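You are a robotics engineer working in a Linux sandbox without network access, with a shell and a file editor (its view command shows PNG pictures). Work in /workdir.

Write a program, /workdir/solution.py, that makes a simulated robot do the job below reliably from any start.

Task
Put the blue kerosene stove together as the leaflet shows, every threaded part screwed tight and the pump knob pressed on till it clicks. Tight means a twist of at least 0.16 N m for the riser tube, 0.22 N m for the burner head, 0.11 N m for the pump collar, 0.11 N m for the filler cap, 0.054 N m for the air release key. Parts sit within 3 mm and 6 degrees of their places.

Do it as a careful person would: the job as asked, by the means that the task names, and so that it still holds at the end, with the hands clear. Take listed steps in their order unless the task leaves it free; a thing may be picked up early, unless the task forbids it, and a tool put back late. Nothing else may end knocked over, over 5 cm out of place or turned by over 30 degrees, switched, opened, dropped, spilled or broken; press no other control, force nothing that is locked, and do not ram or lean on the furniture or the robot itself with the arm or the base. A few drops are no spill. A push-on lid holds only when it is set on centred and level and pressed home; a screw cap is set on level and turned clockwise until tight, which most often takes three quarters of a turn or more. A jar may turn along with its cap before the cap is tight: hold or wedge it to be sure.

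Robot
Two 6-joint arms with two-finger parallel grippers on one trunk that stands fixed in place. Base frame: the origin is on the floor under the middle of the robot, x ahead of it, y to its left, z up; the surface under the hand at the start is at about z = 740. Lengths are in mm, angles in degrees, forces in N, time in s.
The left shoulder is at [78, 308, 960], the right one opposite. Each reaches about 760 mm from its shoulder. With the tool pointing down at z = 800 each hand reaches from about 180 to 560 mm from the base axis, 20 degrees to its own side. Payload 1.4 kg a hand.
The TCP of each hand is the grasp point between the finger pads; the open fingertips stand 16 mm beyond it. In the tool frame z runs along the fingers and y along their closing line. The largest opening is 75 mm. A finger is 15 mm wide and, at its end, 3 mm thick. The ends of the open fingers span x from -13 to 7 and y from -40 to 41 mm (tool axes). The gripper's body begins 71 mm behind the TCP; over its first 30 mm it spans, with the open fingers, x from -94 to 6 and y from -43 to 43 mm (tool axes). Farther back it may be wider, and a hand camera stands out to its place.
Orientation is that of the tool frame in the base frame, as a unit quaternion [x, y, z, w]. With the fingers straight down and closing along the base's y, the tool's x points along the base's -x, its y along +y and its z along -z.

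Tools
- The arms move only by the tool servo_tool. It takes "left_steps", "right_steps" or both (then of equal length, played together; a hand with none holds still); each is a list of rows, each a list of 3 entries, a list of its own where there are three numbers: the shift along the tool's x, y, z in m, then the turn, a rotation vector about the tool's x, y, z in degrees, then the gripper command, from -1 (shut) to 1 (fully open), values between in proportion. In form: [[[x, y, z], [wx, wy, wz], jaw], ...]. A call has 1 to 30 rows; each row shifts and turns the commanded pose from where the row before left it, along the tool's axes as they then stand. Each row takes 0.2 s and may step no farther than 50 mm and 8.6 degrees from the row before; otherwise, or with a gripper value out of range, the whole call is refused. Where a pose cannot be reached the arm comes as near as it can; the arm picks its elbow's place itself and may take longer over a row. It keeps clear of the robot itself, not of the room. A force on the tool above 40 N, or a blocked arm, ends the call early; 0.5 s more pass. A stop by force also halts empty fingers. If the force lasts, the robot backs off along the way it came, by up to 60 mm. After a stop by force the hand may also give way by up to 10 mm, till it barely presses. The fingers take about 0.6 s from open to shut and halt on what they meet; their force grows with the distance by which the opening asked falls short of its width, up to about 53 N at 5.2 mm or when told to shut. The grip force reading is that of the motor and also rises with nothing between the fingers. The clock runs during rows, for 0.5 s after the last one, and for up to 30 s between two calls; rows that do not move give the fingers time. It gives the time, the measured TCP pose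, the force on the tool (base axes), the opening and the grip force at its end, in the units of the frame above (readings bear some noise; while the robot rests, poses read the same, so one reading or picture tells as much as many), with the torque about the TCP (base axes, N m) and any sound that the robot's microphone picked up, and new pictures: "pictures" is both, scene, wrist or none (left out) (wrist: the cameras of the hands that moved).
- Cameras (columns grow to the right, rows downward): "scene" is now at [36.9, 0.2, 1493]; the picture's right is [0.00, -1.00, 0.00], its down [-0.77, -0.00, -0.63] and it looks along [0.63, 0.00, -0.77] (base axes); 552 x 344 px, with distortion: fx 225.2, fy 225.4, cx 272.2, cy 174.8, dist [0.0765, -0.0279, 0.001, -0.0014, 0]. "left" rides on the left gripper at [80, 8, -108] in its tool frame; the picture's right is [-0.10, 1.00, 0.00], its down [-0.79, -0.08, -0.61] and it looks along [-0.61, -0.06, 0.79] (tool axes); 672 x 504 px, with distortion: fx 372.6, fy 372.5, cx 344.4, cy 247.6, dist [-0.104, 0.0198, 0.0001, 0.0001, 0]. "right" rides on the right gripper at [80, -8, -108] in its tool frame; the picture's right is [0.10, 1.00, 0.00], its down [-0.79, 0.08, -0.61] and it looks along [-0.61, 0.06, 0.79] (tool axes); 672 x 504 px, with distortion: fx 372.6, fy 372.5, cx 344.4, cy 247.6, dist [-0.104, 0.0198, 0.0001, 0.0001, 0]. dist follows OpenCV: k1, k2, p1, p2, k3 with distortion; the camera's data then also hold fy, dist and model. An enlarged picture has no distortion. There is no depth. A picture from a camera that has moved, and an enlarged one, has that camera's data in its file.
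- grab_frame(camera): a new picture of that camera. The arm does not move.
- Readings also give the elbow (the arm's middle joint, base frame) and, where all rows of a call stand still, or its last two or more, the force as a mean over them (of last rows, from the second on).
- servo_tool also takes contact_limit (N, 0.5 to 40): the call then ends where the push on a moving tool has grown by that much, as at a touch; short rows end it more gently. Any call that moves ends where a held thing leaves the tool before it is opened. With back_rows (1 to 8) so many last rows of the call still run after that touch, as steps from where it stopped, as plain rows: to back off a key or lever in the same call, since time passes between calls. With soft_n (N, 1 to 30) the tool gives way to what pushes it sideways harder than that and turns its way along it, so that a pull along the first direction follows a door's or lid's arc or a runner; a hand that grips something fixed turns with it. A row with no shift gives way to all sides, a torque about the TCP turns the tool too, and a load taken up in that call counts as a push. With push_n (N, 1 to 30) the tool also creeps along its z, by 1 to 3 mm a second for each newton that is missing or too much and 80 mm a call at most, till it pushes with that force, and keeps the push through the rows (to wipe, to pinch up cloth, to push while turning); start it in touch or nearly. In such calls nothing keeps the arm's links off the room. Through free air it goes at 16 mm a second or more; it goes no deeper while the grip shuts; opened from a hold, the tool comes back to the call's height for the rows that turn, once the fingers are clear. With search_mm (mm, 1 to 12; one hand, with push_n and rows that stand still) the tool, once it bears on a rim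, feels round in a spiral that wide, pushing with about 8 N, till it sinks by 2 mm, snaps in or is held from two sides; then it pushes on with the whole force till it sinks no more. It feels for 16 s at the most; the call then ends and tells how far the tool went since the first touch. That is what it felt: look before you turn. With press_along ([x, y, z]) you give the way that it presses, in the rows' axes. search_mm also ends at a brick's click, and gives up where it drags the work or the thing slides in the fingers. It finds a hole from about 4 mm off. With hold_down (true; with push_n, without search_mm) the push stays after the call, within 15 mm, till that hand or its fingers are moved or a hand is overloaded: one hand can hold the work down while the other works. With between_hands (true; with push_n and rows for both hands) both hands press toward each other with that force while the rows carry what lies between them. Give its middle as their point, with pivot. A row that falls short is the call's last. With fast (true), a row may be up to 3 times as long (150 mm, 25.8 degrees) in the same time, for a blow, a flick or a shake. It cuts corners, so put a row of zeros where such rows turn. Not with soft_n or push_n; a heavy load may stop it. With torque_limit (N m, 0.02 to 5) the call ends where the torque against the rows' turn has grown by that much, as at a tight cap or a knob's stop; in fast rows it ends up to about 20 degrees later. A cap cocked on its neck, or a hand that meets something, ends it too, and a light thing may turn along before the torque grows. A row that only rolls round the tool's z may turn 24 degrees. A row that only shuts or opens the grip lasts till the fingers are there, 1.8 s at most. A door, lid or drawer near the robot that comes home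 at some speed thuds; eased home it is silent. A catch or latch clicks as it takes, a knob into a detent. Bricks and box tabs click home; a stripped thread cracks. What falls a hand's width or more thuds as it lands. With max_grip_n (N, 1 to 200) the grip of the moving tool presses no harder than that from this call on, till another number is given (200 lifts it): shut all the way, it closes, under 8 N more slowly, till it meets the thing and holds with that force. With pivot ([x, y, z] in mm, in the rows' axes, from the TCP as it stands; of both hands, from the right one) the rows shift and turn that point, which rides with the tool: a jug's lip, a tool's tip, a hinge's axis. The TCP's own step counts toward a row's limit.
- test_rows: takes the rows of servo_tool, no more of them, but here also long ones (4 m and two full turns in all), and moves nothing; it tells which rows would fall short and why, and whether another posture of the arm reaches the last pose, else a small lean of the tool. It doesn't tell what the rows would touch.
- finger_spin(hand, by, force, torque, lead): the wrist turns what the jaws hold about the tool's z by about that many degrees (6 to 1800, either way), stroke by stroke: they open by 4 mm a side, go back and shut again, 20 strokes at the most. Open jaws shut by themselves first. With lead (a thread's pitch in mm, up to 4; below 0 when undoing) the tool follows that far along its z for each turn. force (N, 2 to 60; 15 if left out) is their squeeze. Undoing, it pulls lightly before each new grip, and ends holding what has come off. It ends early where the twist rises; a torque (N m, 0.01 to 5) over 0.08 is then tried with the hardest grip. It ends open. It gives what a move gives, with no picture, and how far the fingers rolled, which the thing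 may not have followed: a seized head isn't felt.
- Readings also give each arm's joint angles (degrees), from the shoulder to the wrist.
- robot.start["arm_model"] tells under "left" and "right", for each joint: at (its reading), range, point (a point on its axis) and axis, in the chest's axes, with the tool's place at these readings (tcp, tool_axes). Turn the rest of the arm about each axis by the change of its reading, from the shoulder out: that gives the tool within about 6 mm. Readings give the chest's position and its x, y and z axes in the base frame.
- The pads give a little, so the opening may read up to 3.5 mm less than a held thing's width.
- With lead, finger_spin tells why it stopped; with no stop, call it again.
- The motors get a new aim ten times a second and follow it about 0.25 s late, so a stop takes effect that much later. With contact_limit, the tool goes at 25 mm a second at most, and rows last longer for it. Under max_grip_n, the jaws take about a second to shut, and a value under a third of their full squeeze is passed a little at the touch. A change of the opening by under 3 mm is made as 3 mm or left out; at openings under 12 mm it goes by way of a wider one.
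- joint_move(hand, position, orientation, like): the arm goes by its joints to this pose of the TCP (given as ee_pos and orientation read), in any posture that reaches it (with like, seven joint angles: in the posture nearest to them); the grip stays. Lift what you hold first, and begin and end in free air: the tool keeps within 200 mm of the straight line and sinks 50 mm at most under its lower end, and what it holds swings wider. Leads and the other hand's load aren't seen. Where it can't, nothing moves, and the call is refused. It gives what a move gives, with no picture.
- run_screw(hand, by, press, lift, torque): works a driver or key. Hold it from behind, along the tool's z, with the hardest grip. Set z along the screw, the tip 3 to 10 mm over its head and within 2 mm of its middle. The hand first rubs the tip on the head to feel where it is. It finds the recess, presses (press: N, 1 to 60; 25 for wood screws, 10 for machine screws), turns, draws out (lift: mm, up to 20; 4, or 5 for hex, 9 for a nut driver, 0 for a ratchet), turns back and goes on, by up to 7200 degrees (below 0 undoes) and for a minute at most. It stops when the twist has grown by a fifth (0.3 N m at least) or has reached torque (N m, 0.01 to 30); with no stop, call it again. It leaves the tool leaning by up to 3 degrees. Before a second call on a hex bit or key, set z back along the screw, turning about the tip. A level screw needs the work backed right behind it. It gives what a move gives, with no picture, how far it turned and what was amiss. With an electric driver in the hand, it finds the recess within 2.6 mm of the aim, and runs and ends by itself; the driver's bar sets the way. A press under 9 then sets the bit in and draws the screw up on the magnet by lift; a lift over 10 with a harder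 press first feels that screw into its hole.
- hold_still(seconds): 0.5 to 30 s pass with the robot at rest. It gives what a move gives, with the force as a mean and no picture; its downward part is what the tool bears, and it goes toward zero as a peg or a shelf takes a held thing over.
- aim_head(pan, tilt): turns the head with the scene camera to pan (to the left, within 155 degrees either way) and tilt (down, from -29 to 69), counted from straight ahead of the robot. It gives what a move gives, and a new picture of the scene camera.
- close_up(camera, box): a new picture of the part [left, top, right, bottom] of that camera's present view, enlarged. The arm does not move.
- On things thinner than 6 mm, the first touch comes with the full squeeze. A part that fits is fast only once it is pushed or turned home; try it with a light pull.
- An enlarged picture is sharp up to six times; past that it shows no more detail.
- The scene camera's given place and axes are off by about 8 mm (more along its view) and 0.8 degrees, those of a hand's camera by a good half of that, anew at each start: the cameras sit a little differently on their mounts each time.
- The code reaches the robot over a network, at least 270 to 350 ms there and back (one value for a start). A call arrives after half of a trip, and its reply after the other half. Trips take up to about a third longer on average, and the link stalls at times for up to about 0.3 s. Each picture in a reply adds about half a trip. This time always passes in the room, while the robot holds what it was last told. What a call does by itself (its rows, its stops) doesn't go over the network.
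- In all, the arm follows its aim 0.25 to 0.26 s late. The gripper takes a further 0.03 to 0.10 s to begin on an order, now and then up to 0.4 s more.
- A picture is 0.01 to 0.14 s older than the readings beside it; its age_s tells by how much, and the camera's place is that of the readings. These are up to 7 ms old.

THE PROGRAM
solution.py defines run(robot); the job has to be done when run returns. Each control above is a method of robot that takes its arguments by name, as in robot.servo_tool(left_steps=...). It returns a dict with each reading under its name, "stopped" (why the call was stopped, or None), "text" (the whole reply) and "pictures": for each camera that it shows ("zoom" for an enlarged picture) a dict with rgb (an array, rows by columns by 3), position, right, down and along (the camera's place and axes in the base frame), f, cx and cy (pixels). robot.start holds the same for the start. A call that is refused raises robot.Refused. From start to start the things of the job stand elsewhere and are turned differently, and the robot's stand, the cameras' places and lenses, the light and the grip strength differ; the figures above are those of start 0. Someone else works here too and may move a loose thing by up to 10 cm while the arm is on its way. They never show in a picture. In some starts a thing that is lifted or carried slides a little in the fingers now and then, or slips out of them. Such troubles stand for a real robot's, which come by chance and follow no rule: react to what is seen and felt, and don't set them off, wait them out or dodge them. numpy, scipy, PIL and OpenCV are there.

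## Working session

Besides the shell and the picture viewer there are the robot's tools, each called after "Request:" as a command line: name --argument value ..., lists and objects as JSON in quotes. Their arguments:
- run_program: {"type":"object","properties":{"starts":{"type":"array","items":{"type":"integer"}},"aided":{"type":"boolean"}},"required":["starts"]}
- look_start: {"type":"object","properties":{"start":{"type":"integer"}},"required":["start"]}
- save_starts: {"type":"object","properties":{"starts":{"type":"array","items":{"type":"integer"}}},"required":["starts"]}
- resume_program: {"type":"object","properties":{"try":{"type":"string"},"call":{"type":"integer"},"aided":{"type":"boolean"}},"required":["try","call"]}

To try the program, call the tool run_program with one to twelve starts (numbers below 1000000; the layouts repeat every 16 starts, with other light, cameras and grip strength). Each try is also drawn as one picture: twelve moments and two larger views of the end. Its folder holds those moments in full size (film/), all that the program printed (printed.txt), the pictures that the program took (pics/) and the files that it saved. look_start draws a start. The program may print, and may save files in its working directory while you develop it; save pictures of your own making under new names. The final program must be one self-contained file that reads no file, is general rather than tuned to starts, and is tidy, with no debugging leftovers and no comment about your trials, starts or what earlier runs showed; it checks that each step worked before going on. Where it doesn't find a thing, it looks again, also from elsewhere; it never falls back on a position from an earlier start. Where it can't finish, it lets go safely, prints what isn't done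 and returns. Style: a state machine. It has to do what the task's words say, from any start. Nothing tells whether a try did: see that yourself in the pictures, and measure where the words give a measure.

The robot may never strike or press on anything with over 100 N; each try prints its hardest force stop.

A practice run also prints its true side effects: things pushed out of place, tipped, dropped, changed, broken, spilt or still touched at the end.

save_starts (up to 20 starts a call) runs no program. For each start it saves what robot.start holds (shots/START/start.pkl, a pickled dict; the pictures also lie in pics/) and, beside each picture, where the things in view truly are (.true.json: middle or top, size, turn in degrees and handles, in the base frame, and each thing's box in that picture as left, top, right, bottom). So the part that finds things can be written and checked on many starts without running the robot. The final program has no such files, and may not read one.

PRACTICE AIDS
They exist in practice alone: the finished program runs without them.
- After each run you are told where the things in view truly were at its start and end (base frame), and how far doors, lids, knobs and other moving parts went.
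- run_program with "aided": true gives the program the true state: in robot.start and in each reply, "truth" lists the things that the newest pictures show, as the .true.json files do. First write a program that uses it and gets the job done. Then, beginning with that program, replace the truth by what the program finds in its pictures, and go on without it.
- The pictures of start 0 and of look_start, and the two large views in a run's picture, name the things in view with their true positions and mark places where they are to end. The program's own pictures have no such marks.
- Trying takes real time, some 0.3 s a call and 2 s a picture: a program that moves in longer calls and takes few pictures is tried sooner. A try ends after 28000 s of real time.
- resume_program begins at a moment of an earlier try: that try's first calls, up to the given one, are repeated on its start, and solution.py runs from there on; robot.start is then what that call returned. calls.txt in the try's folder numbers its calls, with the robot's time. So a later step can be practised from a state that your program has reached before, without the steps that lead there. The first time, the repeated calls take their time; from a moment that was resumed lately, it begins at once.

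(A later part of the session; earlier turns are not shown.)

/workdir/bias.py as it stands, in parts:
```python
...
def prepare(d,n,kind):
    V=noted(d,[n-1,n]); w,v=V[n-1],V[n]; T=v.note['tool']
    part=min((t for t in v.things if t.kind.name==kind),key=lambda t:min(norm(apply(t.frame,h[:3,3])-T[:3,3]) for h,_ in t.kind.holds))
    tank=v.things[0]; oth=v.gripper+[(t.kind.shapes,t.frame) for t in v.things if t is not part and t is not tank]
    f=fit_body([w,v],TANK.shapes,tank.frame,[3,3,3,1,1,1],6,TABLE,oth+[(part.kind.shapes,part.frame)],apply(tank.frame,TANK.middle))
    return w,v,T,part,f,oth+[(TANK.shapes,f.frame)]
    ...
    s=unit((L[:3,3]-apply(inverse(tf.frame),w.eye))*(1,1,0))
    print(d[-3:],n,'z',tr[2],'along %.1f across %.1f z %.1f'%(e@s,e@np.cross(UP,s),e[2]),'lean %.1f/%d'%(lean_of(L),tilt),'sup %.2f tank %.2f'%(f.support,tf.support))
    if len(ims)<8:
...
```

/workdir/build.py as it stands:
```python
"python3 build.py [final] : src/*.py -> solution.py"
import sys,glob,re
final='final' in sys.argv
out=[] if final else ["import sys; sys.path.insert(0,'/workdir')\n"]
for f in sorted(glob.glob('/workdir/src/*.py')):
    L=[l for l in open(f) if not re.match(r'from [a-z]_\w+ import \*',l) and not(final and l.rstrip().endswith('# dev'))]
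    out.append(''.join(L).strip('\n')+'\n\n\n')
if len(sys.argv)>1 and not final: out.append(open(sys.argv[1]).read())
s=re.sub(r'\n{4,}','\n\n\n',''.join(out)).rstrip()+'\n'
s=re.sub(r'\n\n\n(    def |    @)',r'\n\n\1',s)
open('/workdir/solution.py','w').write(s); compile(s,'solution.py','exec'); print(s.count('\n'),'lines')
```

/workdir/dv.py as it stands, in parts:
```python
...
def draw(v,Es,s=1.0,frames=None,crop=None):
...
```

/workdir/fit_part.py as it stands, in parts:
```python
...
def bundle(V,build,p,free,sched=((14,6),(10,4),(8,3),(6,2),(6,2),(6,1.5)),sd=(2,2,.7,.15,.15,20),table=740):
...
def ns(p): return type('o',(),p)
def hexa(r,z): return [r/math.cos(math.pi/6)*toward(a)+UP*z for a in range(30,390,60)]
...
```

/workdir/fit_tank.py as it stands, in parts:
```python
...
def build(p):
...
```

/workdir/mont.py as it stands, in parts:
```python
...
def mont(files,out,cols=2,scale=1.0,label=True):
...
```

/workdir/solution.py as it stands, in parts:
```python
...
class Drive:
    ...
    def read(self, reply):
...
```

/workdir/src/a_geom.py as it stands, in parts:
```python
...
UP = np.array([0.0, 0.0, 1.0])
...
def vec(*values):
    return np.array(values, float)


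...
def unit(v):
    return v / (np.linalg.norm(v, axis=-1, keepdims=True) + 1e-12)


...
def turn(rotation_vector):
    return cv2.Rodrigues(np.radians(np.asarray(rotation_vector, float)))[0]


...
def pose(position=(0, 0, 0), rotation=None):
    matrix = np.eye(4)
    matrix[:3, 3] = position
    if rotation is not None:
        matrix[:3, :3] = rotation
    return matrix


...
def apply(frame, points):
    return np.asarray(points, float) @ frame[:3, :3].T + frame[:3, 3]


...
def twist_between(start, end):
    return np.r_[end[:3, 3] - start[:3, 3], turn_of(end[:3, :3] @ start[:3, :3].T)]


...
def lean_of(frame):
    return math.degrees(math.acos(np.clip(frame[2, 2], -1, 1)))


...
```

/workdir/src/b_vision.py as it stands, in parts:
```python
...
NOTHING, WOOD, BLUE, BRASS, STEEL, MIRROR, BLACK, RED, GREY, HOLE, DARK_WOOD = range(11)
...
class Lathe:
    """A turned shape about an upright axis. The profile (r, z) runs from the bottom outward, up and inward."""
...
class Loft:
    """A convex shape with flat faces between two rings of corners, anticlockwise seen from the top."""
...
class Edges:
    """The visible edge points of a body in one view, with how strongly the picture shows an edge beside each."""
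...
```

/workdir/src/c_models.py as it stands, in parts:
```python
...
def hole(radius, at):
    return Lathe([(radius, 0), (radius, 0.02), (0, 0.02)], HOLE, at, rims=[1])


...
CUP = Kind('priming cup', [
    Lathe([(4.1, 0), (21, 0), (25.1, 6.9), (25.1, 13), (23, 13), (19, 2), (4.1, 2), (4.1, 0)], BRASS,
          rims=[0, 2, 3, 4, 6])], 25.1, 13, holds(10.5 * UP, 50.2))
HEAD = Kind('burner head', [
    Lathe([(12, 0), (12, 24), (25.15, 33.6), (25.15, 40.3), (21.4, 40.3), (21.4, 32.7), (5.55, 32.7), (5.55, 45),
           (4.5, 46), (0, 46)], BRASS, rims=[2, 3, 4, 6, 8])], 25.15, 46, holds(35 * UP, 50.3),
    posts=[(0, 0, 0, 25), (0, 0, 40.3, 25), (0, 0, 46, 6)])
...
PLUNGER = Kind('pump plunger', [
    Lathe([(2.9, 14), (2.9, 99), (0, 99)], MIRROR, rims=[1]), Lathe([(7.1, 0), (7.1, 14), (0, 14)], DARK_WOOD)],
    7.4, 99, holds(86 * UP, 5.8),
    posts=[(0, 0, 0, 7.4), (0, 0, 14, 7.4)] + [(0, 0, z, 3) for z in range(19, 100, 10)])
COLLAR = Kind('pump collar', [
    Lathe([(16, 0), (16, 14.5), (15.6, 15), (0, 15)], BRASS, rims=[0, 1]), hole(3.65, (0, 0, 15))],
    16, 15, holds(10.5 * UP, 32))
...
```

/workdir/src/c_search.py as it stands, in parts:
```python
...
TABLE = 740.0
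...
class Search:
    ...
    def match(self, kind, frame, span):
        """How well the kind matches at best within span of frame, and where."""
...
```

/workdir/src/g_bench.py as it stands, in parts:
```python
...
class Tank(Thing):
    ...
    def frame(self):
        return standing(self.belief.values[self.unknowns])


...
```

View /workdir/v/a.png

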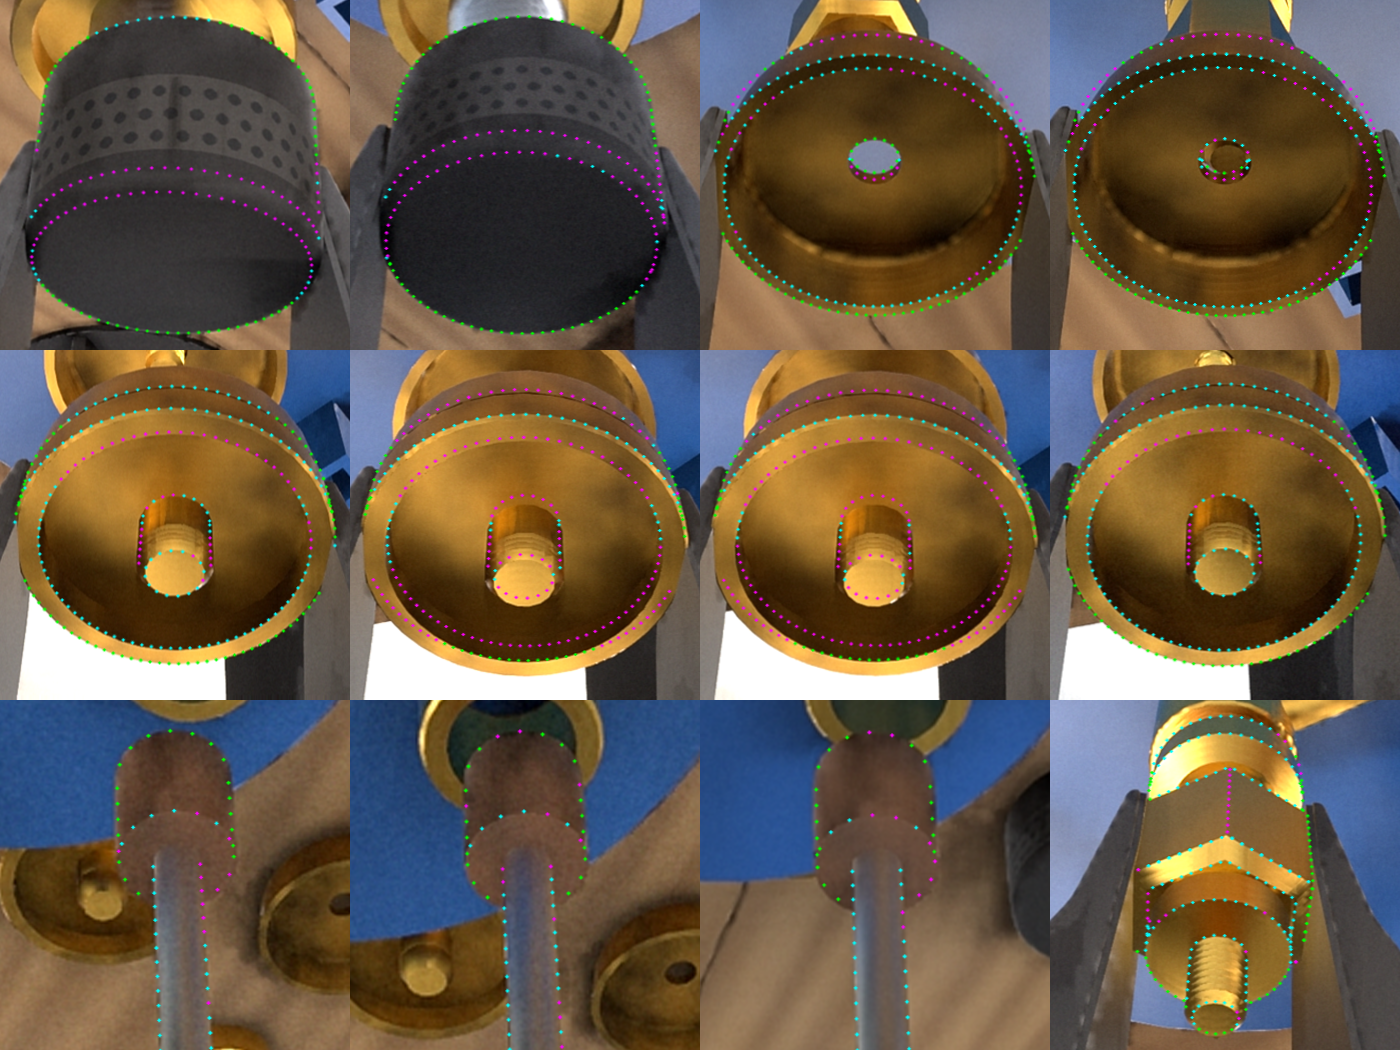

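```bash
cd /workdir; cat > refit.py <<'E'
"shape fit with poses pinned to truth: python3 refit.py run kind"
from bias import *
from fit_part import bundle,ns,hexa
def views(run,name,skip=()):
    V=[]
    for d in sorted(glob.glob(f'/workdir/runs/{run}_start*')):
        kind=None
        for l in open(d+'/dev.txt'):
            if '=====' in l: kind=l.split('===== ')[1].strip()
            m=re.match(r'\d+s c\d+ p(\d+) measured \[(.*?)\].*\(T \[(.*?)\] (\S+) (\S+) (\S+) (\d+)',l)
            if not(m and kind and name in kind) or int(m[7])>1: continue
            w,v,T,part,tf,oth=prepare(os.path.basename(d),int(m[1]),kind); K=part.kind
            mid=vec(*map(float,m[3].split()),(float(m[4])+float(m[5]))/2)+((.1,.4,0) if K not in(PLUNGER,COLLAR) else (-.3,.7,0))
            R=part.frame[:3,:3]
            if K in(HEAD,CUP,COLLAR): R=R@turn(np.cross(UP,R.T@-T[:3,2])*57.3)
            v.T0=pose(apply(tf.frame,mid),R)@pose(-UP*(100 if K is PLUNGER else K.height)/2); v.T=v.T0.copy(); v.others=oth; v.sd=(.5,.5,.4,.6,.6,.5); V.append(v)
    return V
M={'cup':(dict(rb=20,zb=9,r=25.1,ri=23,rf=19.3,zf=2,rh=4.1,top=13),lambda g:[Lathe([(g.rh,0),(g.rb,0),(g.r,g.zb),(g.r,g.top),(g.ri,g.top),(g.rf,g.zf),(g.rh,g.zf),(g.rh,0)],BRASS,rims=[0,1,2,3,4,5,6])],[]),
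'head':(dict(rb=23.5,zb=26,zr=33.6,r=25.15,top=40.3,ri=21.4,zi=32.7,rp=5.55,rt=4.5,H=46),lambda g:[Lathe([(12,0),(12,20),(g.rb,g.zb),(g.r,g.zr),(g.r,g.top),(g.ri,g.top),(g.ri,g.zi),(g.rp,g.zi),(g.rp,g.H-1),(g.rt,g.H),(0,g.H)],BRASS,rims=[2,3,4,5,7,9])],[]),
'outer':(dict(rb=20.5,r=20.5,zc=25.3,rt=19.2,top=28,z0=0),lambda g:[Lathe([(g.rb,g.z0),(g.r,g.zc),(g.rt,g.top),(0,g.top)],BLACK,rims=[0,2])],[]),
'inner':(dict(r=10.7,zc=16.3,rt=9.3,top=18,z0=0),lambda g:[Lathe([(g.r,g.zc),(g.rt,g.top),(0,g.top)],STEEL,rims=[0]),Lathe([(g.r,g.z0),(g.r,g.zc)],MIRROR,rims=[0])],['top']),
'plunger':(dict(r=7.2,h=14,z0=0,rr=2.9),lambda g:[Lathe([(g.rr,g.h),(g.rr,100),(0,100)],MIRROR,rims=[1]),Lathe([(g.r,g.z0),(g.r,g.h),(0,g.h)],DARK_WOOD)],[]),
'collar':(dict(r=16,z0=0,zc=14.5,rt=15.6,top=15,rh=3.65),lambda g:[Lathe([(g.r,g.z0),(g.r,g.zc),(g.rt,g.top),(0,g.top)],BRASS,rims=[0,1]),hole(g.rh,(0,0,g.top))],['rt']),
'riser':(dict(rf=13.3,z0=0,zf=6.1,h=12.7,zh0=18.8,zh1=37,h2=10.4,zh2=39.1,rc=10.1,zc=45.3,rs=3.9,zs=56.2,rt=3,top=57),
  lambda g:[Lathe([(g.rf,g.z0),(g.rf,g.zf),(9,10),(9,g.zh0)],BRASS,rims=[0,1]),Loft(hexa(g.h,g.zh0),hexa(g.h,g.zh1),BRASS),Loft(hexa(g.h,g.zh1),hexa(g.h2,g.zh2),BRASS,False),Lathe([(g.rc,g.zh2),(g.rc,g.zc),(g.rs,g.zc),(g.rs,g.zs),(g.rt,g.top),(0,g.top)],BRASS,rims=[1,2,4])],['top','z0'])}
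ims=[]
import io,contextlib
for name in sys.argv[2:]:
    p,b,fixed=M[name]; V=views(sys.argv[1],name); build=lambda p:b(ns(p))
    with contextlib.redirect_stdout(io.StringIO()) as o: bundle(V,build,p,[k for k in p if k not in fixed],((12,5),(10,4),(8,3),(6,2),(6,2),(6,1.5),(6,1.5)))
    E=[twist_between(v.T0,v.T)[:3] for v in V]; S=[unit((v.T[:3,3]-v.eye)*(1,1,0)) for v in V]
    print(name,len(V),o.getvalue().split('\n')[0],'| along %.2f z %.2f'%(np.mean([e@s for e,s in zip(E,S)]),np.mean(E,0)[2]))
    for v in V[:1]+V[-1:]:
        E=Edges(v,build(p),v.T,v.others,TABLE,4,9); v.rgb=np.clip(v.rgb*min(2.2,130/np.median(v.rgb.mean(2)+20)),0,255).astype(np.uint8)
        P=E.pixels[E.local[:,2]<40] if name=='plunger' else E.pixels; c=(P.min(0)+P.max(0))/2; s=175/(np.ptp(P,axis=0).max()/2+14); ims.append(cv2.getRectSubPix(draw(v,[E],s),(350,350),tuple(c*s)))
mont(ims,'/workdir/v/a.png',4,1)
E
python3 refit.py 017 cup head outer plunger inner collar riser 2>&1 | tail
```

```text
cup 14 rms 0.68 3261 rb=20.00, zb=7.22, r=24.82, ri=22.88, rf=20.53, zf=3.28, rh=4.47, top=13.24 | along 0.55 z 0.22
head 7 rms 0.66 1953 rb=23.79, zb=26.58, zr=34.53, r=24.67, top=42.02, ri=21.09, zi=35.60, rp=5.90, rt=4.44, H=47.52 | along -0.01 z 0.00
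outer 5 rms 0.6 759 rb=20.28, r=20.41, zc=26.33, rt=20.02, top=27.57, z0=2.60 | along 0.03 z 0.00
plunger 5 rms 0.79 379 r=7.66, h=15.58, z0=1.62, rr=2.43 | along 0.07 z 0.11
inner 3 rms 0.64 206 r=10.66, zc=17.23, rt=9.94, top=18.00, z0=1.46 | along 0.03 z -0.00
collar 11 rms 0.84 933 r=16.04, z0=1.45, zc=15.23, rt=15.60, top=15.88, rh=3.67 | along -0.00 z -0.00
riser 12 rms 0.59 3412 rf=12.98, z0=0.00, zf=6.26, h=12.62, zh0=19.52, zh1=37.44, h2=10.36, zh2=39.50, rc=9.94, zc=45.52, rs=3.82, zs=56.20, rt=3.28, top=57.00 | along 0.55 z 0.22
```

View /workdir/v/a.png

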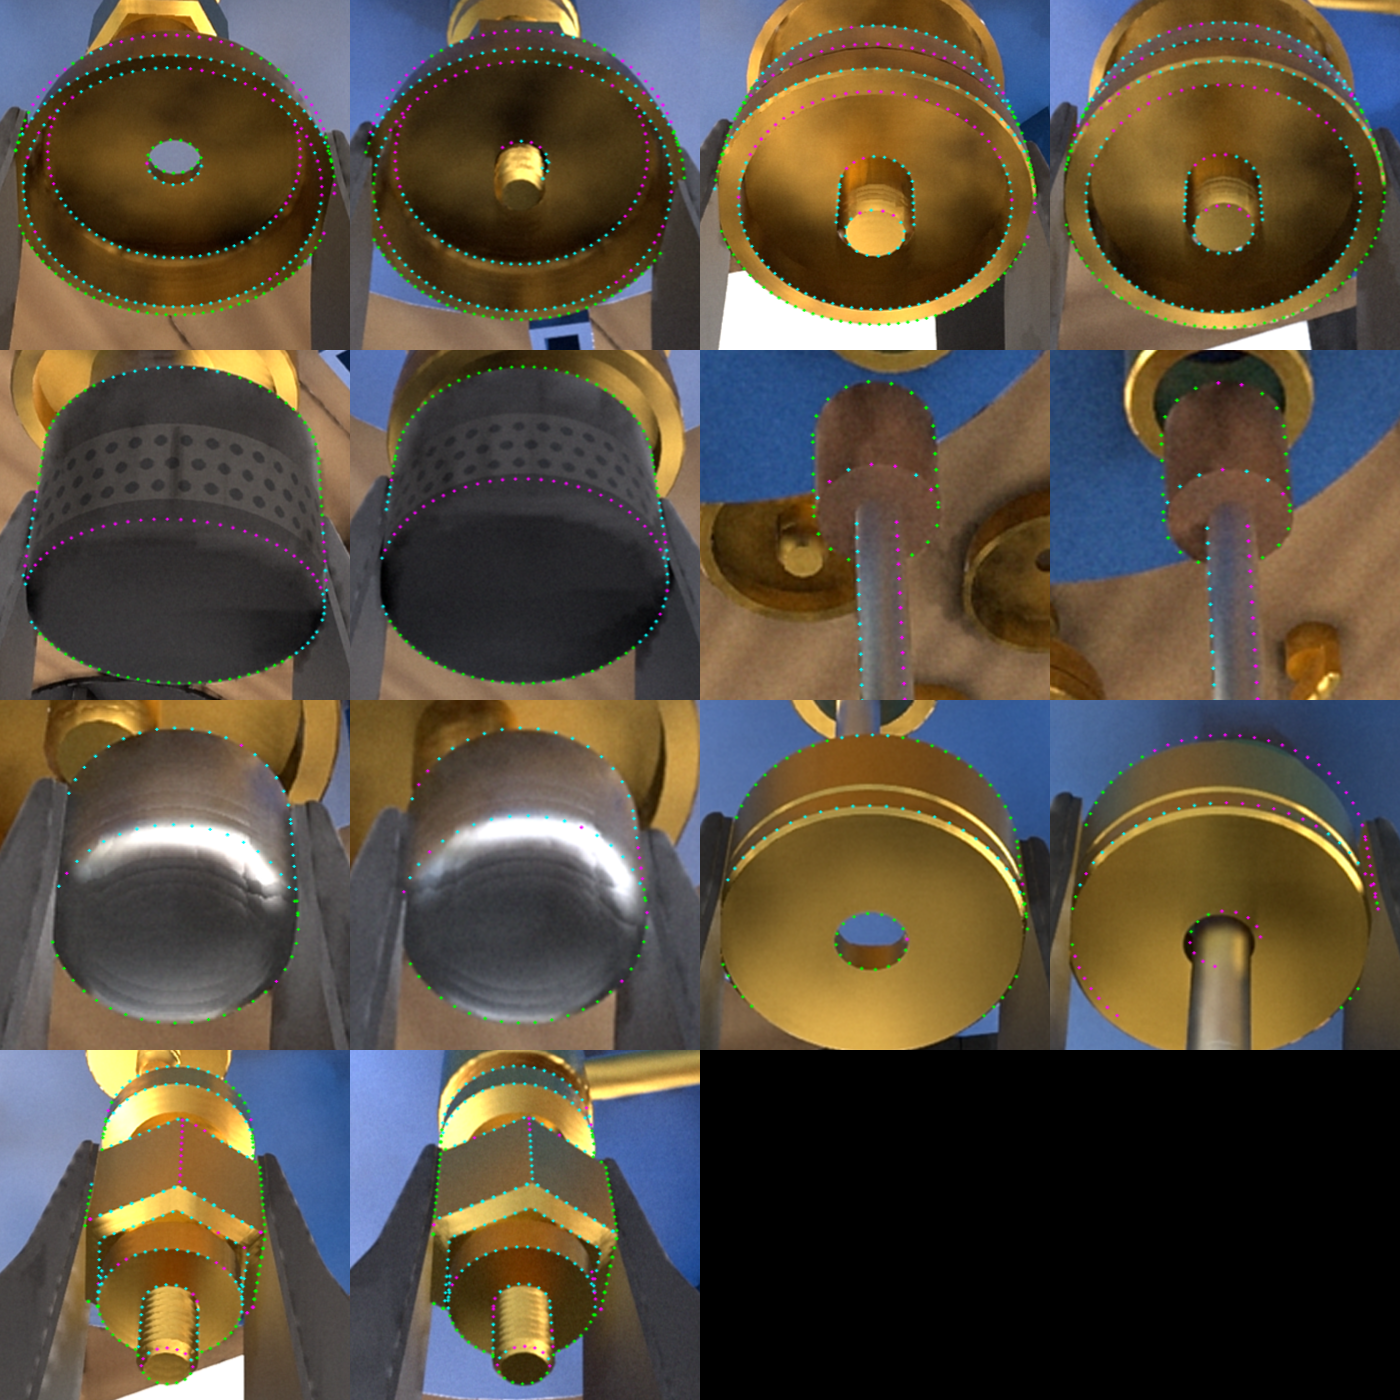

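```bash
cd /workdir; python3 - <<'E'
s=open('refit.py').read()
s=s.replace("v.T0=pose(apply(tf.frame,mid),R)@","m3=apply(tf.frame,mid); m3+=1.1*unit((m3-w.eye)*(1,1,0)); v.T0=pose(m3,R)@")
s=s.replace("+((.1,.4,0) if K not in(PLUNGER,COLLAR) else (-.3,.7,0))","+((.1,.4,0) if K not in(PLUNGER,COLLAR) else {'211':(0,.2,0),'213':(-.5,.9,0),'217':(-1.1,1.6,0)}[d[-3:]])")
open('refit.py','w').write(s)
s=open('bias.py').read()
s=s.replace("'sup %.2f tank %.2f'%(f.support,tf.support))","'sup %.2f tank %.2f'%(f.support,tf.support),*(['e',e[:2].round(1),'s',s[:2].round(1),'tl %.1f'%lean_of(tf.frame)] if len(sys.argv)>3 else []))")
open('bias.py','w').write(s)
E
python3 refit.py 017 cup head outer plunger inner collar riser 2>&1 | tail -7; python3 bias.py 017 plunger 1 | cut -c1-10,60-; python3 bias.py 017 collar 1| cut -c1-10,60-
```

```text
cup 14 rms 0.61 3312 rb=20.00, zb=7.28, r=24.97, ri=23.00, rf=20.74, zf=2.64, rh=4.40, top=12.78 | along 0.01 z -0.01
head 7 rms 0.62 1980 rb=24.14, zb=24.64, zr=33.64, r=25.12, top=40.39, ri=21.41, zi=33.84, rp=5.99, rt=4.52, H=45.90 | along -0.01 z -0.00
outer 5 rms 0.58 731 rb=20.51, r=20.67, zc=25.39, rt=20.11, top=26.75, z0=1.33 | along 0.01 z 0.00
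plunger 5 rms 0.76 385 r=7.71, h=14.66, z0=0.58, rr=2.49 | along 0.03 z 0.05
inner 3 rms 0.66 151 r=10.81, zc=15.57, rt=9.27, top=18.00, z0=-0.31 | along 0.03 z -0.00
collar 11 rms 0.73 1429 r=15.98, z0=0.11, zc=14.82, rt=15.60, top=15.10, rh=3.67 | along 0.01 z 0.00
riser 12 rms 0.53 3284 rf=13.15, z0=0.00, zf=5.81, h=12.73, zh0=18.93, zh1=36.90, h2=10.44, zh2=38.94, rc=10.02, zc=45.00, rs=3.85, zs=56.20, rt=2.95, top=57.00 | along -0.01 z 0.05
211 27 z 1.91 tank 0.98 e [-3.   0.6] s [0.9 0.4] tl 0.3
211 29 z 1.89 tank 0.92 e [-4.9  0. ] s [0.9 0.4] tl 0.2
213 35 z 1.89 tank 0.95 e [-2.6  1.9] s [0.9 0.4] tl 0.5
213 37 z 1.90 tank 0.91 e [-3.6  1.2] s [0.9 0.4] tl 0.7
213 39 z 1.99 tank 0.92 e [-6.9 -1. ] s [0.9 0.4] tl 0.5
217 27 z 1.99 tank 0.95 e [-3.3  1.8] s [0.9 0.4] tl 0.8
217 29 z 1.92 tank 0.90 e [-3.8  0.7] s [0.9 0.5] tl 0.5
217 31 z 1.97 tank 0.91 e [-5.2  0.7] s [0.9 0.5] tl 0.1
217 33 z 1.95 tank 0.90 e [-4.8  1.4] s [0.9 0.4] tl 0.3
211 38 z 10.96 tank 0.87 e [-1.4  0.8] s [-0.4 -0.9] tl 0.5
211 40 z 1.96 tank 0.87 e [-1.6 -0.5] s [-0.5 -0.9] tl 0.3
211 42 z 196 tank 0.89 e [-0.8 -1.8] s [-0.4 -0.9] tl 0.6
211 44 z 1.97 tank 0.89 e [-1.  -1.3] s [-0.4 -0.9] tl 0.5
211 46 z 1.95 tank 0.90 e [-1.1 -1.1] s [-0.4 -0.9] tl 0.5
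213 48 z 1 0.96 tank 0.89 e [-1.3  1.7] s [-0.7 -0.7] tl 0.4
213 50 z 1 0.94 tank 0.88 e [-0.8  0.9] s [-0.7 -0.7] tl 0.4
213 52 z 1 0.96 tank 0.87 e [-1.3  1.3] s [-0.7 -0.7] tl 0.2
213 54 z 1.89 tank 0.86 e [-1.4  0.8] s [-0.7 -0.7] tl 0.4
217 42 z 10.97 tank 0.84 e [-1.5  1.5] s [-0.4 -0.9] tl 0.2
217 44 z 1.95 tank 0.89 e [-1.8  0. ] s [-0.4 -0.9] tl 0.7
217 46 z 1.86 tank 0.88 e [-1.4 -0.7] s [-0.4 -0.9] tl 0.6
217 48 z 1.84 tank 0.89 e [-1.8 -0.8] s [-0.4 -0.9] tl 0.4
```

```bash
cd /workdir; wc -l src/*.py xp1.py build.py
```

```text
    96 src/a_geom.py
   309 src/b_vision.py
   179 src/c_models.py
   113 src/c_search.py
    55 src/d_chain.py
   183 src/e_arm.py
    51 src/f_belief.py
   189 src/g_bench.py
   231 src/h_hand.py
   187 src/i_plans.py
   117 src/j_skills.py
   157 src/k_fitting.py
   133 src/l_job.py
   120 xp1.py
    11 build.py
  2131 total
```

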